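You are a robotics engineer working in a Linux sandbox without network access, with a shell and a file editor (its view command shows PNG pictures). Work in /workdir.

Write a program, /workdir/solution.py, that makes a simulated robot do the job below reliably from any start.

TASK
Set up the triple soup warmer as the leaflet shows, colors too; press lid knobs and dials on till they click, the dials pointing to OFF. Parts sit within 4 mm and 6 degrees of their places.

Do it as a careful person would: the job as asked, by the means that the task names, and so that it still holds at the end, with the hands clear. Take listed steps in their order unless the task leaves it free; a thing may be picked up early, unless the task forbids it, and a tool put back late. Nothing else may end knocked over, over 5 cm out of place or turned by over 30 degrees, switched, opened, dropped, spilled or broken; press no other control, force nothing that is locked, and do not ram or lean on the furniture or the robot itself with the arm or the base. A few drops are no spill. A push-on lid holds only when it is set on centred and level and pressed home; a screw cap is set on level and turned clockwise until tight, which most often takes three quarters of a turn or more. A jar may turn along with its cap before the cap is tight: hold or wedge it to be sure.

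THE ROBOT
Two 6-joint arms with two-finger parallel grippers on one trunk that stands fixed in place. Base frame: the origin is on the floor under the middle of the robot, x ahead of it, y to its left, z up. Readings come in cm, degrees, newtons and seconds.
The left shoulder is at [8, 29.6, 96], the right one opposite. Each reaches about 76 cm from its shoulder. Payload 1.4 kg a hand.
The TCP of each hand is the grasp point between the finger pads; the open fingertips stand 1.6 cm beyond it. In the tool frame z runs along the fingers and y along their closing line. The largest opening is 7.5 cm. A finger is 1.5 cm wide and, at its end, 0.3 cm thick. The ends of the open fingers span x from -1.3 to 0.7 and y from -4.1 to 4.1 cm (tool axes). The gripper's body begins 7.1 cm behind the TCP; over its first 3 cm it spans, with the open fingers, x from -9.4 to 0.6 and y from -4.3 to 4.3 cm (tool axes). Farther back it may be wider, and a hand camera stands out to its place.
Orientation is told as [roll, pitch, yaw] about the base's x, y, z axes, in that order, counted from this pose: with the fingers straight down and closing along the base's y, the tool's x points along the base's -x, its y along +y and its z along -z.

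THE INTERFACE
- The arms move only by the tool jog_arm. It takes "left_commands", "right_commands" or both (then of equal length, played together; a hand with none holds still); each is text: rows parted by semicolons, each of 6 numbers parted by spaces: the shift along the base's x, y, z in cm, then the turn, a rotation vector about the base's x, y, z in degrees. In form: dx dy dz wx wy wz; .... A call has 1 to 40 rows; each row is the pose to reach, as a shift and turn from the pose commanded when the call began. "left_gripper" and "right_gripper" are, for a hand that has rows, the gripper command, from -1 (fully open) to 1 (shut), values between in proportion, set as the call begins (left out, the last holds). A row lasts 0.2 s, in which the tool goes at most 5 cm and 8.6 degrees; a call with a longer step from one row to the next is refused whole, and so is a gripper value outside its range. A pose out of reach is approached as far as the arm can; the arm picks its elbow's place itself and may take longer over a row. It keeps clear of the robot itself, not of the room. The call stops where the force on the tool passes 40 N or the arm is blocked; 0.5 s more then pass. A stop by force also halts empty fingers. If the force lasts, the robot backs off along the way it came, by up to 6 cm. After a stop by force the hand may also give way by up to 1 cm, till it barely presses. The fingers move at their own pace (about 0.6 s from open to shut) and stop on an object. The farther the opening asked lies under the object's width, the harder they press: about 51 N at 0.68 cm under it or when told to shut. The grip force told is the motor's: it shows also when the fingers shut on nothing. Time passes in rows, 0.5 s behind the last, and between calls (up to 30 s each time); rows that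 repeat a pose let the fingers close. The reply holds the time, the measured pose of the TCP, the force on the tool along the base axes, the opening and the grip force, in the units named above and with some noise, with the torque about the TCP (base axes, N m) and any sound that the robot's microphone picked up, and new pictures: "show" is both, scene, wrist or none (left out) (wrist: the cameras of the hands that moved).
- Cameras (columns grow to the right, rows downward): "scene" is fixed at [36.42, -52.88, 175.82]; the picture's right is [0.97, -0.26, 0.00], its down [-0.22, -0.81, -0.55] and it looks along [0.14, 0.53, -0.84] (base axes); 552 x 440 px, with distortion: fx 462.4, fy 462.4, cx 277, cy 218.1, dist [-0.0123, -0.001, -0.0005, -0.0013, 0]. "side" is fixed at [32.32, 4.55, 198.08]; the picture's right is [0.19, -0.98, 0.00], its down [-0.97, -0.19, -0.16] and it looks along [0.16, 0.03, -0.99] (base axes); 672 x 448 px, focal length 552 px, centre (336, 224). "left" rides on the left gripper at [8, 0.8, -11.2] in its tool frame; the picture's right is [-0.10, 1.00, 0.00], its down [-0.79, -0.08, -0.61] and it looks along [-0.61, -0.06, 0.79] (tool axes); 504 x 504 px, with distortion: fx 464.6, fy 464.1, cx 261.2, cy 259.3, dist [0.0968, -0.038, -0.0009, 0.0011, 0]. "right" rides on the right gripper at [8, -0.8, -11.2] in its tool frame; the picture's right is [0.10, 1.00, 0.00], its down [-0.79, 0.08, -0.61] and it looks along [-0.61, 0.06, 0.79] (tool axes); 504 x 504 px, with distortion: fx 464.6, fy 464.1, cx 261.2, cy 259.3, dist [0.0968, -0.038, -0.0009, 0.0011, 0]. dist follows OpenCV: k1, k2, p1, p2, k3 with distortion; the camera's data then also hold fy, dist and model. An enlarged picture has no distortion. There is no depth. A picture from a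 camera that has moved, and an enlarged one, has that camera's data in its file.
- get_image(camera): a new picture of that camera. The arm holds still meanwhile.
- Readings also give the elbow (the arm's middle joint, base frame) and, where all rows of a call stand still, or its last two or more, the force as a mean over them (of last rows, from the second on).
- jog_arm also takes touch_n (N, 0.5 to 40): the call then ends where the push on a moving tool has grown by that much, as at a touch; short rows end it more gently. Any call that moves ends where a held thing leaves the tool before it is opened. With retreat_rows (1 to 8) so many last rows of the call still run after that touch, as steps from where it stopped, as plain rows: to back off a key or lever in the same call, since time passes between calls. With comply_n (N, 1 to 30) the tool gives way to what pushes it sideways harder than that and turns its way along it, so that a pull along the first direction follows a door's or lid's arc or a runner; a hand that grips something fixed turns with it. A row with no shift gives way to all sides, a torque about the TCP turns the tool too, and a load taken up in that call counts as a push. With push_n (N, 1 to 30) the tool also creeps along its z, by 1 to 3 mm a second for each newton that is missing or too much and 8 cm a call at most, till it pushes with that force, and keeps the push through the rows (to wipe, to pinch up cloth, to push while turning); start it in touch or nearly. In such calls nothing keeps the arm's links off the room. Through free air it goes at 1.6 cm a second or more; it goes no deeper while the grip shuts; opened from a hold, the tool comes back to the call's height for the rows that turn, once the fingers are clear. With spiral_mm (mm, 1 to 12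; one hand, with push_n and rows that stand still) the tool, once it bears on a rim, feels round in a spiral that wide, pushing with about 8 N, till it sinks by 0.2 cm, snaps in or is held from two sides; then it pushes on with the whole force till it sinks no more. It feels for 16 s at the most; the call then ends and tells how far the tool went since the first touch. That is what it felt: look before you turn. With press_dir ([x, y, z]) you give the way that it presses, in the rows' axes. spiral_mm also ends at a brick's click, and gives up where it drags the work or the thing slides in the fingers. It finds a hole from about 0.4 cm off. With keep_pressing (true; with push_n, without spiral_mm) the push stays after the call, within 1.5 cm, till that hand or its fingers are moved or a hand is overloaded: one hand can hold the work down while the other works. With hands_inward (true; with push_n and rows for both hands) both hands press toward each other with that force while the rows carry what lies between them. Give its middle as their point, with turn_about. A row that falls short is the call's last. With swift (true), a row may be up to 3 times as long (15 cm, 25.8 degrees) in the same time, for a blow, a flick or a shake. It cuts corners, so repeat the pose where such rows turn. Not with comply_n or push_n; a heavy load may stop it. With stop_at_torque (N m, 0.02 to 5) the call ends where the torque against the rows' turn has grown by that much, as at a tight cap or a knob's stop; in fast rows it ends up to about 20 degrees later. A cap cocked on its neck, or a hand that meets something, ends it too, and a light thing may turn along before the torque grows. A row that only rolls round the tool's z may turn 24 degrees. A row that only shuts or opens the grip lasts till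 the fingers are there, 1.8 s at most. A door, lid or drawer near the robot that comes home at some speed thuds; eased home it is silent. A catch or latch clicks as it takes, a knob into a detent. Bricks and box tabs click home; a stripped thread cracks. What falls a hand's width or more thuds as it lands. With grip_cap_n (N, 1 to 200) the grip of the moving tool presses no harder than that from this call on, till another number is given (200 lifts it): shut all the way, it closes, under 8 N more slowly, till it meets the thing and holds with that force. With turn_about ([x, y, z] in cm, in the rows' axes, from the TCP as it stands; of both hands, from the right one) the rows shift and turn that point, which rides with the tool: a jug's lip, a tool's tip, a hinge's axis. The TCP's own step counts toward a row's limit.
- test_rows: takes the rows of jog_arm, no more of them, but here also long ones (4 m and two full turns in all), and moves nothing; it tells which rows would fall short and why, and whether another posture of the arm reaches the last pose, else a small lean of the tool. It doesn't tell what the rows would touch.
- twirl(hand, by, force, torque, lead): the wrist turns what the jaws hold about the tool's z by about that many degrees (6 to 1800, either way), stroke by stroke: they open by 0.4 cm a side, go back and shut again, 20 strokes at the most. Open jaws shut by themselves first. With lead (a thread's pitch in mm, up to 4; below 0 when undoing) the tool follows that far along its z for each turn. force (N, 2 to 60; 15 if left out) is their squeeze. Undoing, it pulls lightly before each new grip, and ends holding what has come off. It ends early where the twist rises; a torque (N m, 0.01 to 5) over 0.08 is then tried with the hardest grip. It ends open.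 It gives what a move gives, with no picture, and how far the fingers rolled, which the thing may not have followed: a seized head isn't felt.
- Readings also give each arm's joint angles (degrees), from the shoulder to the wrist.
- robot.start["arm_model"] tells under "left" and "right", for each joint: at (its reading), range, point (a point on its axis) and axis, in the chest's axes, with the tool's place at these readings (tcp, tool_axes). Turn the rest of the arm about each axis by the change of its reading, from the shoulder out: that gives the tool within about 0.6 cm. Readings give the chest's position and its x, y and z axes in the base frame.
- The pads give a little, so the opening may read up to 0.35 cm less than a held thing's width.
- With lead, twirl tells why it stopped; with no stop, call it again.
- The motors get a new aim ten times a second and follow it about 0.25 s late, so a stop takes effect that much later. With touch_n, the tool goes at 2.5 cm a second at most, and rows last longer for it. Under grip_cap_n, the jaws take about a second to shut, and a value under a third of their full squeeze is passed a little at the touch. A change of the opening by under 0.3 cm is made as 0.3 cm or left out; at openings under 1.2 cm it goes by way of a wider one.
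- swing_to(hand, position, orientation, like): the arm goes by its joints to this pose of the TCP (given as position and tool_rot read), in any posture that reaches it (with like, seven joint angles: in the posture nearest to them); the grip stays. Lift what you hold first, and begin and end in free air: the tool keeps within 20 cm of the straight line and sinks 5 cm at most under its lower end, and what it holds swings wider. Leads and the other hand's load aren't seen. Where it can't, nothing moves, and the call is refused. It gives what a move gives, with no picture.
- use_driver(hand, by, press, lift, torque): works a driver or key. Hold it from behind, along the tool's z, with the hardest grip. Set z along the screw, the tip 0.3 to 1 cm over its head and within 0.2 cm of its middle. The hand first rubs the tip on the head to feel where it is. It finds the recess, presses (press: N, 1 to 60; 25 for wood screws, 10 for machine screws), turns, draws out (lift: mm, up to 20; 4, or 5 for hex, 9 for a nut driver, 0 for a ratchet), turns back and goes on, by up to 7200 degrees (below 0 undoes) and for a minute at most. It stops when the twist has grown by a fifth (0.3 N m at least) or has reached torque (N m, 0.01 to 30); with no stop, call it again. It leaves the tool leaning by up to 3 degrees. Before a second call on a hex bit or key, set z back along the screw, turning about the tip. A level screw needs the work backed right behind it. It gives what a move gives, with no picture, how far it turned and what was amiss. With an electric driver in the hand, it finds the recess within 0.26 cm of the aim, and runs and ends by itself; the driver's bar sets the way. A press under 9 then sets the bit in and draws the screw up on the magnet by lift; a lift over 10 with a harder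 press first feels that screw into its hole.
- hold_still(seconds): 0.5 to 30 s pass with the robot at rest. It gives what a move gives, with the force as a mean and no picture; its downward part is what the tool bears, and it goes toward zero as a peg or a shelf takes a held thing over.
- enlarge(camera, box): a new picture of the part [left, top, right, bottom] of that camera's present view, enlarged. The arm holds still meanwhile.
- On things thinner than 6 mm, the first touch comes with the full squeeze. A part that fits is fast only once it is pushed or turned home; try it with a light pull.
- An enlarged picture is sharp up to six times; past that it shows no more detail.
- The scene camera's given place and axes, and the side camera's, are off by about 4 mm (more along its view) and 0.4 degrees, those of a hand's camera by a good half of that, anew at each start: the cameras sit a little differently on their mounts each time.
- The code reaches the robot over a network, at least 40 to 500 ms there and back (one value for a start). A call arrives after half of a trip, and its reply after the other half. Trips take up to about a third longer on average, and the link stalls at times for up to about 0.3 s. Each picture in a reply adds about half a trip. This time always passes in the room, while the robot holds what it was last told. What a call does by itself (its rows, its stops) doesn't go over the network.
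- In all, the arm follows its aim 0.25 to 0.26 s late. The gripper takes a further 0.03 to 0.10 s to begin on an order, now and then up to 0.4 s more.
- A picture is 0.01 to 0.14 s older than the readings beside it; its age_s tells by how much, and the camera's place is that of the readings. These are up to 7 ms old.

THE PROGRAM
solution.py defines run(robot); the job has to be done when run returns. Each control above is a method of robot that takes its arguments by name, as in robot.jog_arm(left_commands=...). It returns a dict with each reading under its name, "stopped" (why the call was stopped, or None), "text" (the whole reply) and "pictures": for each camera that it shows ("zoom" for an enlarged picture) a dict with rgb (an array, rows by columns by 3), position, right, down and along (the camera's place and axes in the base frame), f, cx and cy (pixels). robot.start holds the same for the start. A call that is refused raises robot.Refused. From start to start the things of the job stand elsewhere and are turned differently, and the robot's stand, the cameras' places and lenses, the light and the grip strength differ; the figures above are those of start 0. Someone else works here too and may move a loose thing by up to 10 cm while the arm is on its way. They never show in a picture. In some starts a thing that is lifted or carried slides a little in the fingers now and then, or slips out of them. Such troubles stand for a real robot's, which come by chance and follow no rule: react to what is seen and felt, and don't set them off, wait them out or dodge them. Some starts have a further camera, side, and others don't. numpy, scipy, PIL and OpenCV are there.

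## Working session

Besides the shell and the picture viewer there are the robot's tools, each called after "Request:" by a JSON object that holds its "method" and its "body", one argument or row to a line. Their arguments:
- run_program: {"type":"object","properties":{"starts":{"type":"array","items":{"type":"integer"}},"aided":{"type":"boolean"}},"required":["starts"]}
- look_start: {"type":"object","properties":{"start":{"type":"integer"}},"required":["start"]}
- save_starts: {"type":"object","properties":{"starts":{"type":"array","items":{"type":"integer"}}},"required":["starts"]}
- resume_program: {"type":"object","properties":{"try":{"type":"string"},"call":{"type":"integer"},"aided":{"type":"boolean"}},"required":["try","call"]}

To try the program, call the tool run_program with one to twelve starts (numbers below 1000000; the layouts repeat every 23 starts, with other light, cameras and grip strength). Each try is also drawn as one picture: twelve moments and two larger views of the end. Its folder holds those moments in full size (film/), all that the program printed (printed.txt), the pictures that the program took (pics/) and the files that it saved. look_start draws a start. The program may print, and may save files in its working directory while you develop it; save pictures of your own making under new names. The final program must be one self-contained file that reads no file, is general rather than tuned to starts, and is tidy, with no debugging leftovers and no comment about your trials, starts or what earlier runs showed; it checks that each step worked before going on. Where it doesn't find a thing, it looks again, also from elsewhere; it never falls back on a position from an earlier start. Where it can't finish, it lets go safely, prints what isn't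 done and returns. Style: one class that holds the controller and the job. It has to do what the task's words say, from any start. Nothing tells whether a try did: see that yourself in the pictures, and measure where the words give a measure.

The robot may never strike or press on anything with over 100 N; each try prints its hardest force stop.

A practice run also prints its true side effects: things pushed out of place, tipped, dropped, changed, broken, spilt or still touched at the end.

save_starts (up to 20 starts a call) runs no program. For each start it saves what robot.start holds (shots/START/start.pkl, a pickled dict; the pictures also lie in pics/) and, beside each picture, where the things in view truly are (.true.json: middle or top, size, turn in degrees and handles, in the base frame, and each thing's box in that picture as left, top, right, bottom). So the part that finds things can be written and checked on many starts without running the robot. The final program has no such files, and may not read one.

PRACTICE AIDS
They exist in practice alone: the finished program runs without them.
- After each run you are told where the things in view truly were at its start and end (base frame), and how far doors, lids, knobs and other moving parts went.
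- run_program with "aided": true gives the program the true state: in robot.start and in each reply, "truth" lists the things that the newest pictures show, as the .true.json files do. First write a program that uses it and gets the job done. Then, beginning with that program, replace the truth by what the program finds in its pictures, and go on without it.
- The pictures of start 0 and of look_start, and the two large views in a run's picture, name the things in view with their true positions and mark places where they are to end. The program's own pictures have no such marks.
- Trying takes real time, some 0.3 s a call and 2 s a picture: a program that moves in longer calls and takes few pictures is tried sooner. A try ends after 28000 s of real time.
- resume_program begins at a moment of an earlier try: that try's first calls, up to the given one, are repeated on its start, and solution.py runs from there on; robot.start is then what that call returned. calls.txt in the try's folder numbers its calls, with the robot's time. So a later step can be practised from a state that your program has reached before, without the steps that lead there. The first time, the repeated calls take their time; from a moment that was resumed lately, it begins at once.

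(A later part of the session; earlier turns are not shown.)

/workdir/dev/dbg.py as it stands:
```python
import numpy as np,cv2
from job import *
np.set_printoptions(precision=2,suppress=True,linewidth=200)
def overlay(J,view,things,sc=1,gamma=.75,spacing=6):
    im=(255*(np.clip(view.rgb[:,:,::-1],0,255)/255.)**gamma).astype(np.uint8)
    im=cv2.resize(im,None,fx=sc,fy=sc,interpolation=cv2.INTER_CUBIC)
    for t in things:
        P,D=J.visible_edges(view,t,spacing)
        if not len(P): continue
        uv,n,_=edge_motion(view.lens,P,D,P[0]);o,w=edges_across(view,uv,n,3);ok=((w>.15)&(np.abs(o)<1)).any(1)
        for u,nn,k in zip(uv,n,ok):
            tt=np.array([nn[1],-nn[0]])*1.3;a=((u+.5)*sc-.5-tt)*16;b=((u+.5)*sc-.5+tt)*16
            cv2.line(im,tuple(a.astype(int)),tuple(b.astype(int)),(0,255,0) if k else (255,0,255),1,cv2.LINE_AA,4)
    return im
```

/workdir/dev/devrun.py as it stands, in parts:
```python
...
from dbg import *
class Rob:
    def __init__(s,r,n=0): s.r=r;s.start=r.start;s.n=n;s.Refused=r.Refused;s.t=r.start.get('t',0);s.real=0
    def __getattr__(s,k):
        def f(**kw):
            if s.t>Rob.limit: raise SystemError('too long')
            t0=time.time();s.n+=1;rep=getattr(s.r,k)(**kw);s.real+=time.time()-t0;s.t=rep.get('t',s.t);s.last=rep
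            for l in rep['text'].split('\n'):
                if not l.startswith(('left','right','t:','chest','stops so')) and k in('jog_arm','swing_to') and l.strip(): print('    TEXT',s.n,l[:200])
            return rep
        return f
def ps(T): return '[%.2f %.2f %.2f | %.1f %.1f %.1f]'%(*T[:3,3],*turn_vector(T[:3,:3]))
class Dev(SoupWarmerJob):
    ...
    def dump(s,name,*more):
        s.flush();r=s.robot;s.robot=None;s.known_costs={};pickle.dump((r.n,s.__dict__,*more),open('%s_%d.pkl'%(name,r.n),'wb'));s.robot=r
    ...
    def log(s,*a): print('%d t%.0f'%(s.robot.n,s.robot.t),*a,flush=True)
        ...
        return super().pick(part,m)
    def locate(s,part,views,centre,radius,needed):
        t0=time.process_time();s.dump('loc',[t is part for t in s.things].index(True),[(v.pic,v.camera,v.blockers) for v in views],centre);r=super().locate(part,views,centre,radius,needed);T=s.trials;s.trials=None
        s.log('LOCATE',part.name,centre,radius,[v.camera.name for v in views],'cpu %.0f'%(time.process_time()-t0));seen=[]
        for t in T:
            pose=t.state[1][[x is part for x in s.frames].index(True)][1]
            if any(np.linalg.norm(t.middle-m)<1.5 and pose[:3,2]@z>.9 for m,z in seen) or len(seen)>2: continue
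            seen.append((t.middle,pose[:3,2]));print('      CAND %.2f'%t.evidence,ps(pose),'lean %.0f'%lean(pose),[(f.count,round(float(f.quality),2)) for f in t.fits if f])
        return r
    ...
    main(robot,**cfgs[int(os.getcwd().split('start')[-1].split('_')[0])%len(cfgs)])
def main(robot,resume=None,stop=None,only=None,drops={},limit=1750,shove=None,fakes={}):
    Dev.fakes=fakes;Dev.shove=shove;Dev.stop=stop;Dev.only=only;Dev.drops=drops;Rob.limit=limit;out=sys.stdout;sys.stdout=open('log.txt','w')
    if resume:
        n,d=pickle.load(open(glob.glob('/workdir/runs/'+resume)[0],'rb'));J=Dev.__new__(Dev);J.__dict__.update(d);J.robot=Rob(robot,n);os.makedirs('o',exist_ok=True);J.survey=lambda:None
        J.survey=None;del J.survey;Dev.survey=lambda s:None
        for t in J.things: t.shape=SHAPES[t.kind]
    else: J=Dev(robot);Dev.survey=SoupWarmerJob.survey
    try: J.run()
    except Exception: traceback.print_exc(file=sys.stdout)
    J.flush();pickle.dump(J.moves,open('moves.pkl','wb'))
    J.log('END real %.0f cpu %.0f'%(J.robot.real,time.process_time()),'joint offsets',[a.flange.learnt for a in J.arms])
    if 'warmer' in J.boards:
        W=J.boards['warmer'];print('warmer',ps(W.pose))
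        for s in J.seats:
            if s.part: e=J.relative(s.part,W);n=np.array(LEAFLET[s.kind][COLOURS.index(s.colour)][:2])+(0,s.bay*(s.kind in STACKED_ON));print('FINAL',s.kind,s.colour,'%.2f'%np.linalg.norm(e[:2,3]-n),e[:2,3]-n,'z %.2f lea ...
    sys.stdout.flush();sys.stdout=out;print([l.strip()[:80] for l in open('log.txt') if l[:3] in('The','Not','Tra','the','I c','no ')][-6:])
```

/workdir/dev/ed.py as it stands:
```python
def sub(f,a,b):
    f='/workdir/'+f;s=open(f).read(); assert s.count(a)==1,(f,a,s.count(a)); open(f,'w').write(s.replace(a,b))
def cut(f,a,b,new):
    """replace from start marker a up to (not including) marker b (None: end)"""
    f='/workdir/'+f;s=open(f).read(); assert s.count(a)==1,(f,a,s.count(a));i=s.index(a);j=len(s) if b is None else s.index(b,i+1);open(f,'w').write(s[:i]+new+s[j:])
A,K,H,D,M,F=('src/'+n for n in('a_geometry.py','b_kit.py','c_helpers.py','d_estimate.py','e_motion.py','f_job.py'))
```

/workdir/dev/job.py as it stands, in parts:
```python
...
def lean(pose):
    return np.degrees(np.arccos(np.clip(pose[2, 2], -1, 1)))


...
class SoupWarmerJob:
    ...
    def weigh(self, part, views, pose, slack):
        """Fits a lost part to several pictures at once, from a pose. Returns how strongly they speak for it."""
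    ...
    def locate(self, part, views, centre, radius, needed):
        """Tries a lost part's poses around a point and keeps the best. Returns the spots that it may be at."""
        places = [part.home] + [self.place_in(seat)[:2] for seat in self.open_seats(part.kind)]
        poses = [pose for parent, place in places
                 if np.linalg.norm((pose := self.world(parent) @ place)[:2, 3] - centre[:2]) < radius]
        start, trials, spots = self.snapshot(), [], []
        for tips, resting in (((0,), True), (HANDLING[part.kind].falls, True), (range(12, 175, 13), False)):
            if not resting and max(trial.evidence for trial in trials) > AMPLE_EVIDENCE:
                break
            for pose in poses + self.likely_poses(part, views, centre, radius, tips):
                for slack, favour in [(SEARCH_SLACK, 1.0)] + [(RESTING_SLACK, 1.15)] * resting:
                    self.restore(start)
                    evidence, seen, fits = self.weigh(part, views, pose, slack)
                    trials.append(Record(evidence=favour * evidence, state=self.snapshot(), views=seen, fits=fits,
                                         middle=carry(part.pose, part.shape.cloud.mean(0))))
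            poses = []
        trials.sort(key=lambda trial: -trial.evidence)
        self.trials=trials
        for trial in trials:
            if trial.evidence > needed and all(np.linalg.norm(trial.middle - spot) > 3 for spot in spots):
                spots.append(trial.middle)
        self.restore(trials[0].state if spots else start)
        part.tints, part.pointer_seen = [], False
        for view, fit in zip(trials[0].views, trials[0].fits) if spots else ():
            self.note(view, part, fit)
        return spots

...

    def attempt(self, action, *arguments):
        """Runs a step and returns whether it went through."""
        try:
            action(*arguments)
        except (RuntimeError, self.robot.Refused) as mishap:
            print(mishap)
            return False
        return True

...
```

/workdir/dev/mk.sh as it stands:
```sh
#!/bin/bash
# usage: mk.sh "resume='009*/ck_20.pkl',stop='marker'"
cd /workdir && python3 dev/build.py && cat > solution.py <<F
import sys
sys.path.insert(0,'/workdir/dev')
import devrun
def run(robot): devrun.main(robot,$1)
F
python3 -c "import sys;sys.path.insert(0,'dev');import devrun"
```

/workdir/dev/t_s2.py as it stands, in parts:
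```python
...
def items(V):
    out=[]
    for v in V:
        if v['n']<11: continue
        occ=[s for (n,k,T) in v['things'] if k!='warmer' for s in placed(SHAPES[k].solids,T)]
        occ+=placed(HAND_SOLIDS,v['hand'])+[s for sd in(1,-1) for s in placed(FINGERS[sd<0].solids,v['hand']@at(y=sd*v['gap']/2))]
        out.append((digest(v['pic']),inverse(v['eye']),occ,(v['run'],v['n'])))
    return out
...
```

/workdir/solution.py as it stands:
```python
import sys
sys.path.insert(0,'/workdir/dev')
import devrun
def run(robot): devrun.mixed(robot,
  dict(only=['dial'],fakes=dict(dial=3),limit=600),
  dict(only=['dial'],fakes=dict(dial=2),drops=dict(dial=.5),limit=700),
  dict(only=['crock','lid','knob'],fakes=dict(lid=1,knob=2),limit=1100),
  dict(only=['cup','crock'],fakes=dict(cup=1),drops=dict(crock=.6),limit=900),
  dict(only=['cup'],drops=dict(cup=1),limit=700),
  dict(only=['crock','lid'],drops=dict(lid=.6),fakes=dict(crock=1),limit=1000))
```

```bash
cd /workdir/dev; python3 - <<'E'
from ed import *
R='dev/devrun.py'
sub(F,"        self.trials=trials\n","")
cut(R,"    def locate(s,part,views,centre,radius,needed):","    def attempt(s","""    def weigh(s,part,views,pose,slack):
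        r=super().weigh(part,views,pose,slack);s.T.append((r[0]*(1.15 if slack[2]<.1 else 1),part.pose,r[2]));return r
    def locate(s,part,views,centre,radius,needed):
        t0=time.process_time();s.T=[];s.dump('loc',[t is part for t in s.things].index(True),[(v.pic,v.camera,v.blockers) for v in views],centre);r=super().locate(part,views,centre,radius,needed);T=s.T;s.T=[]
        s.log('LOCATE',part.name,centre,radius,[v.camera.name for v in views],'cpu %.0f'%(time.process_time()-t0));seen=[]
        for e,pose,fits in sorted(T,key=lambda t:-t[0]):
            if any(np.linalg.norm(pose[:3,3]-m)<1.5 and pose[:3,2]@z>.9 for m,z in seen) or len(seen)>1: continue
            seen.append((pose[:3,3],pose[:3,2]));print('      CAND %.2f'%e,ps(pose),'lean %.0f'%lean(pose),[(f.count,round(float(f.quality),2)) for f in fits if f])
        return r
""")
sub(R,"shove=None,fakes={}):\n","shove=None,fakes={},noside=False):\n    if noside: robot.start['pictures'].pop('side',None)\n")
E
cd ..
dev/mk.sh "noside=True"; grep -n "side" dev/job.py | grep -v "arm.side\|side \*\|side," | head -20
```

```text
116:    sides = (1, -1) if np.any(radius) else (1,)
119:                            np.full(count, side), rank] for side in sides])
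163:def drum(*profile, x=0.0, y=0.0, sides=16):
164:    angle = np.arange(sides) * 2 * np.pi / sides
243:    centre, axis, radius, slope, side = edges[:, :3], edges[:, 3:6], edges[:, 6], edges[:, 7], edges[:, 8]
321:                 [drum((4.63, 0), (5.0, 6.33), sides=24), drum((5.64, 6.33), (5.62, 7.17), sides=24)])
327:                 [drum((5.2, 0.73), (5.2, 0.975), sides=24), drum((0.895, 1.85), (0.895, 2.83)),
331:def finger_shape(side):
332:    """One finger, with its pad in the plane y = 0 and its back toward side."""
347:HAND_BODIES = [block(5, 4.3, -10.1, -6.2, -4.4), drum((3, -20), (3, -10), x=-4.4, sides=8)]
357:# The boards of the kit: their shape, the side of the warmer to search first, and the parts that they bring.
387:        seats += [Record(name=f"{side} {kind}" if len(spots) > 1 else kind, kind=kind, pose=at(*spot), bay=bay,
413:    grips: the pads' places ahead of and beside its axis, and their skew; entry, play: the depth of its seat and how
458:    return np.c_[6 + plane[:, 0] * np.cos(yaw), 30 * side + plane[:, 0] * np.sin(yaw), plane[:, 1]]
713:                      for name in ("scene", "side") if name in pictures]
730:    def add_arm(self, name, side):
757:        for finger, side in zip(arm.fingers, (1, -1)):
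1159:        """Solids to keep clear of: the things, the table, the leaflet and the room's right side."""
1242:    def find_board(self, view, group, beside):
1245:        if beside is None:
```

```bash
cd /workdir/dev; python3 - <<'E'
from ed import *
R='dev/devrun.py'
sub(R,"    if noside: robot.start['pictures'].pop('side',None)\n","    Rob.noside=noside\n")
sub(R,"s.r=r;s.start=r.start;","s.r=r;s.start={**r.start,'pictures':{k:v for k,v in r.start['pictures'].items() if k!='side' or not Rob.noside}};")
sub(R,"class Rob:\n","class Rob:\n    noside=False\n")
E
cd ..; dev/mk.sh "noside=True"; cat solution.py
```

```text
import sys
sys.path.insert(0,'/workdir/dev')
import devrun
def run(robot): devrun.main(robot,noside=True)
```

Request:
{"method": "run_program", "body": {
  "starts": [96,97,98,99,100,101,102,103,104,105,106,107]
}}

```text
start 96: the program ran to its end; ended at 940 s after 500 calls; force stops 0; side effects: none; picture: runs/030_start96/film.png
truly, at the start (base frame, cm): warmer base middle [64.8, 17.8, 77.6], turned -88.0 degrees; small cream crock middle [69.9, 52.7, 78.4], turned -77.0 degrees; small crock lid middle [63.7, -13.2, 76.8], turned -90.0 degrees; lid rest middle [44.9, 33.9, 78.9], turned -90.0 degrees; potato soup marker middle [44.9, -1.1, 76.7], turned -90.0 degrees; small red crock middle [52.8, 62.7, 78.4], turned -77.0 degrees; small crock lid middle [49.3, -26.8, 76.8], turned -90.0 degrees; lid rest middle [44.9, 26.9, 78.9], turned -90.0 degrees; chili soup marker middle [44.9, 12.9, 76.7], turned -90.0 degrees; small green crock middle [66.8, 65.9, 78.4], turned -77.0 degrees; small crock lid middle [63.7, -26.8, 76.8], turned -90.0 degrees; lid rest middle [44.9, 19.9, 78.9], turned -90.0 degrees;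 pea soup marker middle [44.9, 5.9, 76.7], turned -90.0 degrees; steel spoon cup middle [55.8, 49.5, 78.8], turned -77.0 degrees; black lid knob middle [52.0, -9.0, 76.0], turned -90.0 degrees; white heat dial middle [46.0, -9.0, 75.7], turned -65.0 degrees
truly, at the end (base frame, cm): warmer base middle [64.8, 17.8, 77.6], turned -88.0 degrees; small cream crock middle [64.5, 31.3, 79.2], turned -100.0 degrees; small crock lid middle [64.5, 31.3, 84.1], turned -25.0 degrees; lid rest middle [71.7, 31.5, 83.1], turned -88.0 degrees; potato soup marker middle [54.9, 34.1, 79.5], turned -88.0 degrees; small red crock middle [65.0, 17.9, 79.2], turned -112.0 degrees; small crock lid middle [64.9, 17.9, 84.1], turned -57.0 degrees; lid rest middle [72.8, 4.6, 83.1], turned -88.0 degrees; chili soup marker middle [55.4, 20.6, 79.5], turned -88.0 degrees; small green crock middle [65.4, 4.2, 79.2], turned -122.0 degrees; small crock lid middle [65.5, 4.3, 84.1], turned -87.0 degrees; lid rest middle [72.2, 18.1, 83.1], turned -87.0 degrees; pea soup marker middle [55.9, 7.2, 79.5], turned -88.0 degrees; steel spoon cup middle [74.4, 11.4, 80.5], turned -110.0 degrees; black lid knob middle [64.5, 31.3, 86.2], turned -49.0 degrees; white heat dial middle [55.3, 27.6, 78.5], turned -87.0 degrees
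['The warmer is set up.']

start 97: the program ran to its end; ended at 1127 s after 466 calls; force stops 0; side effects: none; picture: runs/030_start97/film.png
truly, at the start (base frame, cm): warmer base middle [64.3, 18.0, 77.6], turned -90.0 degrees; small cream crock middle [64.1, 53.1, 78.4], turned -82.0 degrees; small crock lid middle [63.5, -13.1, 76.8], turned -92.0 degrees; lid rest middle [44.9, 34.8, 78.9], turned -90.0 degrees; potato soup marker middle [44.7, -0.1, 76.7], turned -90.0 degrees; small red crock middle [47.9, 64.5, 78.4], turned -82.0 degrees; small crock lid middle [48.6, -26.1, 76.8], turned -92.0 degrees; lid rest middle [44.9, 27.8, 78.9], turned -90.0 degrees; chili soup marker middle [44.8, 13.9, 76.7], turned -90.0 degrees; small green crock middle [62.2, 66.6, 78.4], turned -82.0 degrees; small crock lid middle [63.0, -26.7, 76.8], turned -92.0 degrees; lid rest middle [44.8, 20.8, 78.9], turned -90.0 degrees; pea soup marker middle [44.7, 6.9, 76.7], turned -90.0 degrees; steel spoon cup middle [49.9, 51.1, 78.8], turned -82.0 degrees; black lid knob middle [52.0, -8.4, 76.0], turned -92.0 degrees; white heat dial middle [46.0, -8.2, 75.7], turned -67.0 degrees
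truly, at the end (base frame, cm): warmer base middle [64.3, 18.0, 77.6], turned -90.0 degrees; small cream crock middle [64.8, 31.3, 79.2], turned -96.0 degrees; small crock lid middle [64.7, 17.8, 84.1], turned -49.0 degrees; lid rest middle [71.7, 31.4, 83.1], turned -90.0 degrees; potato soup marker middle [55.1, 34.7, 79.5], turned -90.0 degrees; small red crock middle [64.7, 17.8, 79.2], turned -140.0 degrees; small crock lid middle [64.9, 31.4, 84.1], turned -51.0 degrees; lid rest middle [71.8, 4.5, 83.1], turned -90.0 degrees; chili soup marker middle [55.1, 21.2, 79.5], turned -90.0 degrees; small green crock middle [64.6, 4.6, 79.2], turned -134.0 degrees; small crock lid middle [64.7, 4.5, 84.1], turned -91.0 degrees; lid rest middle [71.8, 18.0, 83.1], turned -90.0 degrees; pea soup marker middle [55.1, 7.7, 79.5], turned -90.0 degrees; steel spoon cup middle [73.6, 11.2, 80.5], turned -99.0 degrees; black lid knob middle [64.9, 31.4, 86.2], turned -56.0 degrees; white heat dial middle [55.2, 28.1, 78.5], turned -89.0 degrees
['The warmer is set up.']

start 98: the program ran to its end; ended at 900 s after 469 calls; force stops 0; side effects: none; picture: runs/030_start98/film.png
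truly, at the start (base frame, cm): warmer base middle [64.8, 17.6, 77.6], turned -91.0 degrees; small cream crock middle [64.9, 53.9, 78.4], turned -80.0 degrees; small crock lid middle [63.7, -13.2, 76.8], turned -90.0 degrees; lid rest middle [44.4, 36.9, 78.9], turned -85.0 degrees; potato soup marker middle [47.2, 2.0, 76.7], turned -85.0 degrees; small red crock middle [48.3, 64.7, 78.4], turned -80.0 degrees; small crock lid middle [49.3, -26.8, 76.8], turned -90.0 degrees; lid rest middle [45.0, 29.9, 78.9], turned -85.0 degrees; chili soup marker middle [46.1, 16.0, 76.7], turned -85.0 degrees; small green crock middle [62.5, 67.3, 78.4], turned -80.0 degrees; small crock lid middle [63.7, -26.8, 76.8], turned -90.0 degrees; lid rest middle [45.5, 22.9, 78.9], turned -85.0 degrees; pea soup marker middle [46.7, 9.0, 76.7], turned -85.0 degrees; steel spoon cup middle [50.8, 51.3, 78.8], turned -80.0 degrees; black lid knob middle [52.0, -9.0, 76.0], turned -90.0 degrees; white heat dial middle [46.0, -9.0, 75.7], turned -65.0 degrees
truly, at the end (base frame, cm): warmer base middle [64.8, 17.6, 77.6], turned -91.0 degrees; small cream crock middle [65.2, 31.3, 79.2], turned -109.0 degrees; small crock lid middle [65.0, 17.7, 84.1], turned -45.0 degrees; lid rest middle [72.4, 31.1, 83.1], turned -90.0 degrees; potato soup marker middle [55.8, 34.4, 79.5], turned -91.0 degrees; small red crock middle [65.0, 17.7, 79.2], turned -125.0 degrees; small crock lid middle [65.2, 31.2, 84.1], turned -43.0 degrees; lid rest middle [72.1, 4.1, 83.1], turned -91.0 degrees; chili soup marker middle [55.7, 20.9, 79.5], turned -91.0 degrees; small green crock middle [65.0, 4.0, 79.2], turned -134.0 degrees; small crock lid middle [64.9, 4.0, 84.1], turned -76.0 degrees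; lid rest middle [72.3, 17.5, 83.1], turned -90.0 degrees; pea soup marker middle [55.5, 7.5, 79.5], turned -91.0 degrees; steel spoon cup middle [74.0, 10.7, 80.5], turned -115.0 degrees; black lid knob middle [65.2, 31.2, 86.2], turned -51.0 degrees; white heat dial middle [55.8, 27.8, 78.5], turned -90.0 degrees
['The warmer is set up.']

start 99: the program ran to its end; ended at 953 s after 504 calls; force stops 0; side effects: none; picture: runs/030_start99/film.png
truly, at the start (base frame, cm): warmer base middle [64.8, 18.8, 77.6], turned -92.0 degrees; small cream crock middle [66.1, 55.0, 78.4], turned -79.0 degrees; small crock lid middle [63.7, -13.2, 76.8], turned -90.0 degrees; lid rest middle [44.8, 37.4, 78.9], turned -90.0 degrees; potato soup marker middle [44.7, 2.4, 76.7], turned -90.0 degrees; small red crock middle [49.4, 65.7, 78.4], turned -79.0 degrees; small crock lid middle [49.3, -26.8, 76.8], turned -90.0 degrees; lid rest middle [44.8, 30.4, 78.9], turned -90.0 degrees; chili soup marker middle [44.7, 16.4, 76.7], turned -90.0 degrees; small green crock middle [63.6, 68.4, 78.4], turned -79.0 degrees; small crock lid middle [63.7, -26.8, 76.8], turned -90.0 degrees; lid rest middle [44.8, 23.4, 78.9], turned -90.0 degrees; pea soup marker middle [44.7, 9.4, 76.7], turned -90.0 degrees; steel spoon cup middle [51.9, 52.4, 78.8], turned -79.0 degrees; black lid knob middle [52.0, -9.0, 76.0], turned -90.0 degrees; white heat dial middle [46.0, -9.0, 75.7], turned -65.0 degrees
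truly, at the end (base frame, cm): warmer base middle [64.8, 18.8, 77.6], turned -92.0 degrees; small cream crock middle [65.8, 32.3, 79.2], turned -112.0 degrees; small crock lid middle [65.9, 32.3, 84.1], turned -29.0 degrees; lid rest middle [72.8, 32.0, 83.1], turned -92.0 degrees; potato soup marker middle [56.3, 35.8, 79.5], turned -92.0 degrees; small red crock middle [65.3, 18.8, 79.2], turned -132.0 degrees; small crock lid middle [65.2, 18.7, 84.1], turned -60.0 degrees; lid rest middle [72.3, 18.5, 83.1], turned -92.0 degrees; chili soup marker middle [55.7, 22.4, 79.5], turned -92.0 degrees; small green crock middle [64.9, 5.3, 79.2], turned -120.0 degrees; small crock lid middle [64.8, 5.3, 84.1], turned -101.0 degrees; lid rest middle [71.8, 5.0, 83.1], turned -92.0 degrees; pea soup marker middle [55.3, 8.8, 79.5], turned -92.0 degrees; steel spoon cup middle [74.0, 11.7, 80.5], turned -109.0 degrees; black lid knob middle [65.9, 32.3, 86.2], turned -46.0 degrees; white heat dial middle [56.1, 29.2, 78.5], turned -91.0 degrees
['the green crock slipped out of the fingers', 'The warmer is set up.']

start 100: the program ran to its end; ended at 951 s after 501 calls; force stops 0; side effects: none; picture: runs/030_start100/film.png
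truly, at the start (base frame, cm): warmer base middle [64.7, 17.3, 77.6], turned -89.0 degrees; small cream crock middle [66.2, 52.7, 78.4], turned -82.0 degrees; small crock lid middle [63.7, -13.2, 76.8], turned -90.0 degrees; lid rest middle [46.1, 36.3, 78.9], turned -90.0 degrees; potato soup marker middle [45.9, 1.3, 76.7], turned -90.0 degrees; small red crock middle [50.1, 64.3, 78.4], turned -82.0 degrees; small crock lid middle [49.3, -26.8, 76.8], turned -90.0 degrees; lid rest middle [46.1, 29.3, 78.9], turned -90.0 degrees; chili soup marker middle [46.0, 15.3, 76.7], turned -90.0 degrees; small green crock middle [64.4, 66.2, 78.4], turned -82.0 degrees; small crock lid middle [63.7, -26.8, 76.8], turned -90.0 degrees; lid rest middle [46.0, 22.3, 78.9], turned -90.0 degrees; pea soup marker middle [45.9, 8.3, 76.7], turned -90.0 degrees; steel spoon cup middle [51.9, 50.9, 78.8], turned -82.0 degrees; black lid knob middle [52.0, -9.0, 76.0], turned -90.0 degrees; white heat dial middle [46.0, -9.0, 75.7], turned -65.0 degrees
truly, at the end (base frame, cm): warmer base middle [64.7, 17.3, 77.6], turned -89.0 degrees; small cream crock middle [64.9, 31.0, 79.2], turned -107.0 degrees; small crock lid middle [65.1, 17.4, 84.1], turned -50.0 degrees; lid rest middle [71.9, 31.0, 83.1], turned -89.0 degrees; potato soup marker middle [55.1, 33.8, 79.5], turned -89.0 degrees; small red crock middle [65.1, 17.5, 79.2], turned -121.0 degrees; small crock lid middle [64.9, 30.9, 84.1], turned -50.0 degrees; lid rest middle [72.5, 4.0, 83.1], turned -89.0 degrees; chili soup marker middle [55.4, 20.3, 79.5], turned -89.0 degrees; small green crock middle [65.3, 3.7, 79.2], turned -131.0 degrees; small crock lid middle [65.3, 3.7, 84.1], turned -95.0 degrees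; lid rest middle [72.2, 17.6, 83.1], turned -88.0 degrees; pea soup marker middle [55.8, 6.9, 79.5], turned -88.0 degrees; steel spoon cup middle [74.2, 10.8, 80.5], turned -113.0 degrees; black lid knob middle [64.9, 30.9, 86.2], turned -52.0 degrees; white heat dial middle [55.7, 13.7, 78.5], turned -88.0 degrees
['The warmer is set up.']

start 101: the program ran to its end; ended at 1073 s after 528 calls; force stops 0; side effects: none; picture: runs/030_start101/film.png
truly, at the start (base frame, cm): warmer base middle [64.7, 18.9, 77.6], turned -87.0 degrees; small cream crock middle [65.3, 50.2, 78.4], turned -93.0 degrees; small crock lid middle [63.7, -13.2, 76.8], turned -90.0 degrees; lid rest middle [46.0, 34.3, 78.9], turned -90.0 degrees; potato soup marker middle [45.8, -0.7, 76.7], turned -90.0 degrees; small red crock middle [51.7, 64.6, 78.4], turned -93.0 degrees; small crock lid middle [49.3, -26.8, 76.8], turned -90.0 degrees; lid rest middle [46.0, 27.3, 78.9], turned -90.0 degrees; chili soup marker middle [45.9, 13.3, 76.7], turned -90.0 degrees; small green crock middle [66.1, 63.8, 78.4], turned -93.0 degrees; small crock lid middle [63.7, -26.8, 76.8], turned -90.0 degrees; lid rest middle [45.9, 20.3, 78.9], turned -90.0 degrees; pea soup marker middle [45.9, 6.3, 76.7], turned -90.0 degrees; steel spoon cup middle [50.9, 51.1, 78.8], turned -93.0 degrees; black lid knob middle [52.0, -9.0, 76.0], turned -90.0 degrees; white heat dial middle [46.0, -9.0, 75.7], turned -65.0 degrees
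truly, at the end (base frame, cm): warmer base middle [64.7, 18.9, 77.6], turned -87.0 degrees; small cream crock middle [64.3, 32.6, 79.2], turned -113.0 degrees; small crock lid middle [64.3, 32.6, 84.1], turned -26.0 degrees; lid rest middle [71.6, 32.7, 83.1], turned -87.0 degrees; potato soup marker middle [54.8, 35.2, 79.5], turned -87.0 degrees; small red crock middle [65.2, 19.1, 79.2], turned -140.0 degrees; small crock lid middle [49.4, -27.0, 76.8], turned -90.0 degrees; lid rest middle [72.9, 5.8, 83.1], turned -87.0 degrees; chili soup marker middle [55.4, 21.7, 79.5], turned -87.0 degrees; small green crock middle [65.6, 5.4, 79.2], turned -130.0 degrees; small crock lid middle [65.6, 5.4, 84.1], turned -95.0 degrees; lid rest middle [72.2, 19.2, 83.1], turned -87.0 degrees; pea soup marker middle [56.1, 8.3, 79.5], turned -87.0 degrees; steel spoon cup middle [74.4, 12.5, 80.5], turned -127.0 degrees; black lid knob middle [65.6, 5.4, 86.2], turned -72.0 degrees; white heat dial middle [55.8, 15.1, 78.5], turned -86.0 degrees
["I can't make out the lid in the hand", "I can't make out the lid in the hand", "the lid isn't where it was", "the lid isn't where it was", "the lid isn't where it was", 'Not done: the middle lid, the middle knob']

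start 102: the program ran to its end; ended at 987 s after 528 calls; force stops 0; side effects: none; picture: runs/030_start102/film.png
truly, at the start (base frame, cm): warmer base middle [64.3, 18.0, 77.6], turned -90.0 degrees; small cream crock middle [62.6, 52.8, 78.4], turned -92.0 degrees; small crock lid middle [65.5, -13.4, 76.8], turned -92.0 degrees; lid rest middle [46.6, 35.8, 78.9], turned -89.0 degrees; potato soup marker middle [47.1, 0.8, 76.7], turned -89.0 degrees; small red crock middle [48.8, 67.0, 78.4], turned -92.0 degrees; small crock lid middle [50.5, -26.4, 76.8], turned -92.0 degrees; lid rest middle [46.7, 28.8, 78.9], turned -89.0 degrees; chili soup marker middle [46.9, 14.8, 76.7], turned -89.0 degrees; small green crock middle [63.2, 66.4, 78.4], turned -92.0 degrees; small crock lid middle [64.9, -27.0, 76.8], turned -92.0 degrees; lid rest middle [46.8, 21.8, 78.9], turned -89.0 degrees; pea soup marker middle [47.0, 7.8, 76.7], turned -89.0 degrees; steel spoon cup middle [48.2, 53.4, 78.8], turned -92.0 degrees; black lid knob middle [54.0, -8.7, 76.0], turned -92.0 degrees; white heat dial middle [48.0, -8.5, 75.7], turned -67.0 degrees
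truly, at the end (base frame, cm): warmer base middle [64.3, 18.0, 77.6], turned -90.0 degrees; small cream crock middle [64.6, 31.6, 79.2], turned -115.0 degrees; small crock lid middle [64.7, 31.6, 84.1], turned -35.0 degrees; lid rest middle [71.8, 31.4, 83.1], turned -90.0 degrees; potato soup marker middle [55.1, 34.7, 79.5], turned -90.0 degrees; small red crock middle [64.4, 18.1, 79.2], turned -152.0 degrees; small crock lid middle [64.5, 18.0, 84.1], turned -66.0 degrees; lid rest middle [71.8, 4.5, 83.1], turned -90.0 degrees; chili soup marker middle [55.1, 21.2, 79.5], turned -90.0 degrees; small green crock middle [64.4, 4.4, 79.2], turned -139.0 degrees; small crock lid middle [64.5, 4.5, 84.1], turned -90.0 degrees; lid rest middle [71.8, 17.9, 83.1], turned -89.0 degrees; pea soup marker middle [55.1, 7.7, 79.5], turned -90.0 degrees; steel spoon cup middle [73.7, 11.2, 80.5], turned -132.0 degrees; black lid knob middle [64.7, 31.6, 86.2], turned -51.0 degrees; white heat dial middle [55.2, 14.6, 78.5], turned -89.0 degrees
['the left hand fell short of its goal', 'The warmer is set up.']

start 103: the program ran to its end; ended at 895 s after 471 calls; force stops 0; side effects: none; picture: runs/030_start103/film.png
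truly, at the start (base frame, cm): warmer base middle [64.3, 18.0, 77.6], turned -90.0 degrees; small cream crock middle [65.5, 49.6, 78.4], turned -98.0 degrees; small crock lid middle [63.7, -13.2, 76.8], turned -90.0 degrees; lid rest middle [44.9, 35.2, 78.9], turned -88.0 degrees; potato soup marker middle [46.3, 0.2, 76.7], turned -88.0 degrees; small red crock middle [53.0, 65.0, 78.4], turned -98.0 degrees; small crock lid middle [49.3, -26.8, 76.8], turned -90.0 degrees; lid rest middle [45.2, 28.2, 78.9], turned -88.0 degrees; chili soup marker middle [45.8, 14.2, 76.7], turned -88.0 degrees; small green crock middle [67.3, 63.1, 78.4], turned -98.0 degrees; small crock lid middle [63.7, -26.8, 76.8], turned -90.0 degrees; lid rest middle [45.5, 21.2, 78.9], turned -88.0 degrees; pea soup marker middle [46.1, 7.2, 76.7], turned -88.0 degrees; steel spoon cup middle [51.2, 51.5, 78.8], turned -98.0 degrees; black lid knob middle [52.0, -9.0, 76.0], turned -90.0 degrees; white heat dial middle [46.0, -9.0, 75.7], turned -65.0 degrees
truly, at the end (base frame, cm): warmer base middle [64.3, 18.0, 77.6], turned -90.0 degrees; small cream crock middle [64.6, 31.6, 79.2], turned -116.0 degrees; small crock lid middle [64.7, 31.6, 84.1], turned -27.0 degrees; lid rest middle [71.7, 18.0, 83.1], turned -89.0 degrees; potato soup marker middle [55.1, 34.7, 79.5], turned -90.0 degrees; small red crock middle [64.7, 18.1, 79.2], turned -140.0 degrees; small crock lid middle [64.8, 18.0, 84.1], turned -52.0 degrees; lid rest middle [71.8, 31.4, 83.1], turned -90.0 degrees; chili soup marker middle [55.1, 21.2, 79.5], turned -90.0 degrees; small green crock middle [64.4, 4.3, 79.2], turned -142.0 degrees; small crock lid middle [64.5, 4.4, 84.1], turned -74.0 degrees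; lid rest middle [71.7, 4.5, 83.1], turned -90.0 degrees; pea soup marker middle [55.1, 7.7, 79.5], turned -90.0 degrees; steel spoon cup middle [73.7, 11.2, 80.5], turned -130.0 degrees; black lid knob middle [64.7, 31.6, 86.2], turned -52.0 degrees; white heat dial middle [55.2, 14.6, 78.5], turned -89.0 degrees
['The warmer is set up.']

start 104: the program ran to its end; ended at 965 s after 484 calls; force stops 0; side effects: none; picture: runs/030_start104/film.png
truly, at the start (base frame, cm): warmer base middle [64.5, 18.1, 77.6], turned -93.0 degrees; small cream crock middle [62.0, 53.6, 78.4], turned -93.0 degrees; small crock lid middle [63.7, -13.2, 76.8], turned -90.0 degrees; lid rest middle [45.0, 35.4, 78.9], turned -88.0 degrees; potato soup marker middle [46.0, 0.4, 76.7], turned -88.0 degrees; small red crock middle [48.4, 67.9, 78.4], turned -93.0 degrees; small crock lid middle [49.3, -26.8, 76.8], turned -90.0 degrees; lid rest middle [45.2, 28.4, 78.9], turned -88.0 degrees; chili soup marker middle [45.6, 14.4, 76.7], turned -88.0 degrees; small green crock middle [62.7, 67.2, 78.4], turned -93.0 degrees; small crock lid middle [63.7, -26.8, 76.8], turned -90.0 degrees; lid rest middle [45.4, 21.4, 78.9], turned -88.0 degrees; pea soup marker middle [45.8, 7.4, 76.7], turned -88.0 degrees; steel spoon cup middle [47.7, 54.3, 78.8], turned -93.0 degrees; black lid knob middle [52.0, -9.0, 76.0], turned -90.0 degrees; white heat dial middle [46.0, -9.0, 75.7], turned -65.0 degrees
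truly, at the end (base frame, cm): warmer base middle [64.5, 18.1, 77.6], turned -93.0 degrees; small cream crock middle [65.6, 31.7, 79.2], turned -119.0 degrees; small crock lid middle [64.8, 18.2, 84.1], turned -46.0 degrees; lid rest middle [72.6, 31.3, 83.1], turned -92.0 degrees; potato soup marker middle [56.1, 35.2, 79.5], turned -93.0 degrees; small red crock middle [64.7, 18.3, 79.2], turned -148.0 degrees; small crock lid middle [65.6, 31.7, 84.1], turned -47.0 degrees; lid rest middle [71.4, 4.3, 83.1], turned -93.0 degrees; chili soup marker middle [55.5, 21.8, 79.5], turned -92.0 degrees; small green crock middle [64.2, 4.5, 79.2], turned -135.0 degrees; small crock lid middle [64.1, 4.6, 84.1], turned -78.0 degrees; lid rest middle [72.0, 17.8, 83.1], turned -93.0 degrees; pea soup marker middle [54.9, 8.3, 79.5], turned -93.0 degrees; steel spoon cup middle [73.5, 11.1, 80.5], turned -125.0 degrees; black lid knob middle [65.6, 31.7, 86.2], turned -40.0 degrees; white heat dial middle [55.3, 15.2, 78.5], turned -92.0 degrees
["the knob isn't where it was", 'The warmer is set up.']

start 105: the program ran to its end; ended at 1183 s after 537 calls; force stops 0; side effects: none; picture: runs/030_start105/film.png
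truly, at the start (base frame, cm): warmer base middle [64.3, 18.0, 77.6], turned -90.0 degrees; small cream crock middle [63.7, 54.3, 78.4], turned -81.0 degrees; small crock lid middle [64.1, -13.1, 76.8], turned -92.0 degrees; lid rest middle [46.7, 35.5, 78.9], turned -93.0 degrees; potato soup marker middle [45.0, 0.6, 76.7], turned -93.0 degrees; small red crock middle [47.4, 65.6, 78.4], turned -81.0 degrees; small crock lid middle [49.2, -26.2, 76.8], turned -92.0 degrees; lid rest middle [46.4, 28.5, 78.9], turned -93.0 degrees; chili soup marker middle [45.7, 14.6, 76.7], turned -93.0 degrees; small green crock middle [61.6, 67.7, 78.4], turned -81.0 degrees; small crock lid middle [63.6, -26.7, 76.8], turned -92.0 degrees; lid rest middle [46.0, 21.5, 78.9], turned -93.0 degrees; pea soup marker middle [45.3, 7.6, 76.7], turned -93.0 degrees; steel spoon cup middle [49.4, 52.1, 78.8], turned -81.0 degrees; black lid knob middle [52.6, -8.5, 76.0], turned -92.0 degrees; white heat dial middle [46.6, -8.3, 75.7], turned -67.0 degrees
truly, at the end (base frame, cm): warmer base middle [64.3, 18.0, 77.6], turned -90.0 degrees; small cream crock middle [64.6, 31.6, 79.2], turned -109.0 degrees; small crock lid middle [64.7, 18.2, 84.1], turned -44.0 degrees; lid rest middle [71.7, 31.4, 83.1], turned -90.0 degrees; potato soup marker middle [55.1, 34.7, 79.5], turned -90.0 degrees; small red crock middle [64.7, 18.1, 79.2], turned -130.0 degrees; small crock lid middle [64.6, 31.6, 84.1], turned -36.0 degrees; lid rest middle [71.7, 4.5, 83.1], turned -90.0 degrees; chili soup marker middle [55.1, 21.2, 79.5], turned -90.0 degrees; small green crock middle [64.7, 4.3, 79.2], turned -125.0 degrees; small crock lid middle [64.6, 4.4, 84.1], turned -90.0 degrees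; lid rest middle [71.7, 18.0, 83.1], turned -90.0 degrees; pea soup marker middle [55.1, 7.7, 79.5], turned -90.0 degrees; steel spoon cup middle [73.6, 11.3, 80.5], turned -114.0 degrees; black lid knob middle [64.6, 31.6, 86.2], turned -52.0 degrees; white heat dial middle [55.2, 14.6, 78.5], turned -90.0 degrees
["the dial isn't where it was", 'The warmer is set up.']

start 106: the program ran to its end; ended at 976 s after 452 calls; force stops 0; side effects: none; picture: runs/030_start106/film.png
truly, at the start (base frame, cm): warmer base middle [64.3, 18.0, 77.6], turned -90.0 degrees; small cream crock middle [65.4, 50.6, 78.4], turned -91.0 degrees; small crock lid middle [63.7, -13.2, 76.8], turned -90.0 degrees; lid rest middle [44.7, 34.2, 78.9], turned -88.0 degrees; potato soup marker middle [45.9, -0.8, 76.7], turned -88.0 degrees; small red crock middle [51.3, 64.5, 78.4], turned -91.0 degrees; small crock lid middle [49.3, -26.8, 76.8], turned -90.0 degrees; lid rest middle [45.0, 27.2, 78.9], turned -88.0 degrees; chili soup marker middle [45.5, 13.2, 76.7], turned -88.0 degrees; small green crock middle [65.7, 64.2, 78.4], turned -91.0 degrees; small crock lid middle [63.7, -26.8, 76.8], turned -90.0 degrees; lid rest middle [45.2, 20.2, 78.9], turned -88.0 degrees; pea soup marker middle [45.7, 6.2, 76.7], turned -88.0 degrees; steel spoon cup middle [51.0, 50.9, 78.8], turned -91.0 degrees; black lid knob middle [52.0, -9.0, 76.0], turned -90.0 degrees; white heat dial middle [46.0, -9.0, 75.7], turned -65.0 degrees
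truly, at the end (base frame, cm): warmer base middle [64.3, 18.0, 77.6], turned -90.0 degrees; small cream crock middle [64.4, 31.6, 79.2], turned -115.0 degrees; small crock lid middle [64.6, 18.1, 84.1], turned -44.0 degrees; lid rest middle [71.7, 31.4, 83.1], turned -90.0 degrees; potato soup marker middle [55.2, 34.7, 79.5], turned -90.0 degrees; small red crock middle [64.4, 18.1, 79.2], turned -141.0 degrees; small crock lid middle [64.6, 31.5, 84.1], turned -44.0 degrees; lid rest middle [71.7, 4.4, 83.1], turned -90.0 degrees; chili soup marker middle [55.1, 21.2, 79.5], turned -91.0 degrees; small green crock middle [64.6, 4.4, 79.2], turned -135.0 degrees; small crock lid middle [64.7, 4.4, 84.1], turned -89.0 degrees; lid rest middle [71.8, 18.0, 83.1], turned -89.0 degrees; pea soup marker middle [55.1, 7.7, 79.5], turned -91.0 degrees; steel spoon cup middle [73.6, 11.2, 80.5], turned -130.0 degrees; black lid knob middle [64.6, 31.5, 86.2], turned -44.0 degrees; white heat dial middle [55.2, 28.1, 78.5], turned -89.0 degrees
['The warmer is set up.']

start 107: the program ran to its end; ended at 1062 s after 530 calls; force stops 0; side effects: none; picture: runs/030_start107/film.png
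truly, at the start (base frame, cm): warmer base middle [64.3, 18.0, 77.6], turned -90.0 degrees; small cream crock middle [63.7, 50.0, 78.4], turned -89.0 degrees; small crock lid middle [63.7, -13.2, 76.8], turned -90.0 degrees; lid rest middle [46.4, 36.5, 78.9], turned -91.0 degrees; potato soup marker middle [45.8, 1.5, 76.7], turned -91.0 degrees; small red crock middle [49.2, 63.4, 78.4], turned -89.0 degrees; small crock lid middle [49.3, -26.8, 76.8], turned -90.0 degrees; lid rest middle [46.3, 29.5, 78.9], turned -91.0 degrees; chili soup marker middle [46.0, 15.5, 76.7], turned -91.0 degrees; small green crock middle [63.6, 63.6, 78.4], turned -89.0 degrees; small crock lid middle [63.7, -26.8, 76.8], turned -90.0 degrees; lid rest middle [46.2, 22.5, 78.9], turned -91.0 degrees; pea soup marker middle [45.9, 8.5, 76.7], turned -91.0 degrees; steel spoon cup middle [49.3, 49.8, 78.8], turned -89.0 degrees; black lid knob middle [52.0, -9.0, 76.0], turned -90.0 degrees; white heat dial middle [46.0, -9.0, 75.7], turned -65.0 degrees
truly, at the end (base frame, cm): warmer base middle [64.3, 18.0, 77.6], turned -90.0 degrees; small cream crock middle [64.7, 31.4, 79.2], turned -104.0 degrees; small crock lid middle [64.5, 18.0, 84.1], turned -49.0 degrees; lid rest middle [71.8, 31.5, 83.1], turned -89.0 degrees; potato soup marker middle [55.1, 34.7, 79.5], turned -90.0 degrees; small red crock middle [64.4, 18.0, 79.2], turned -147.0 degrees; small crock lid middle [64.6, 31.4, 84.1], turned -51.0 degrees; lid rest middle [71.8, 4.5, 83.1], turned -90.0 degrees; chili soup marker middle [55.1, 21.2, 79.5], turned -90.0 degrees; small green crock middle [64.6, 4.3, 79.2], turned -122.0 degrees; small crock lid middle [64.5, 4.3, 84.1], turned -90.0 degrees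; lid rest middle [71.7, 18.0, 83.1], turned -90.0 degrees; pea soup marker middle [55.1, 7.7, 79.5], turned -91.0 degrees; steel spoon cup middle [73.6, 11.3, 80.5], turned -122.0 degrees; black lid knob middle [64.6, 31.4, 86.2], turned -50.0 degrees; white heat dial middle [55.2, 14.6, 78.5], turned -89.0 degrees
['the green crock slipped out of the fingers', 'The warmer is set up.']
```

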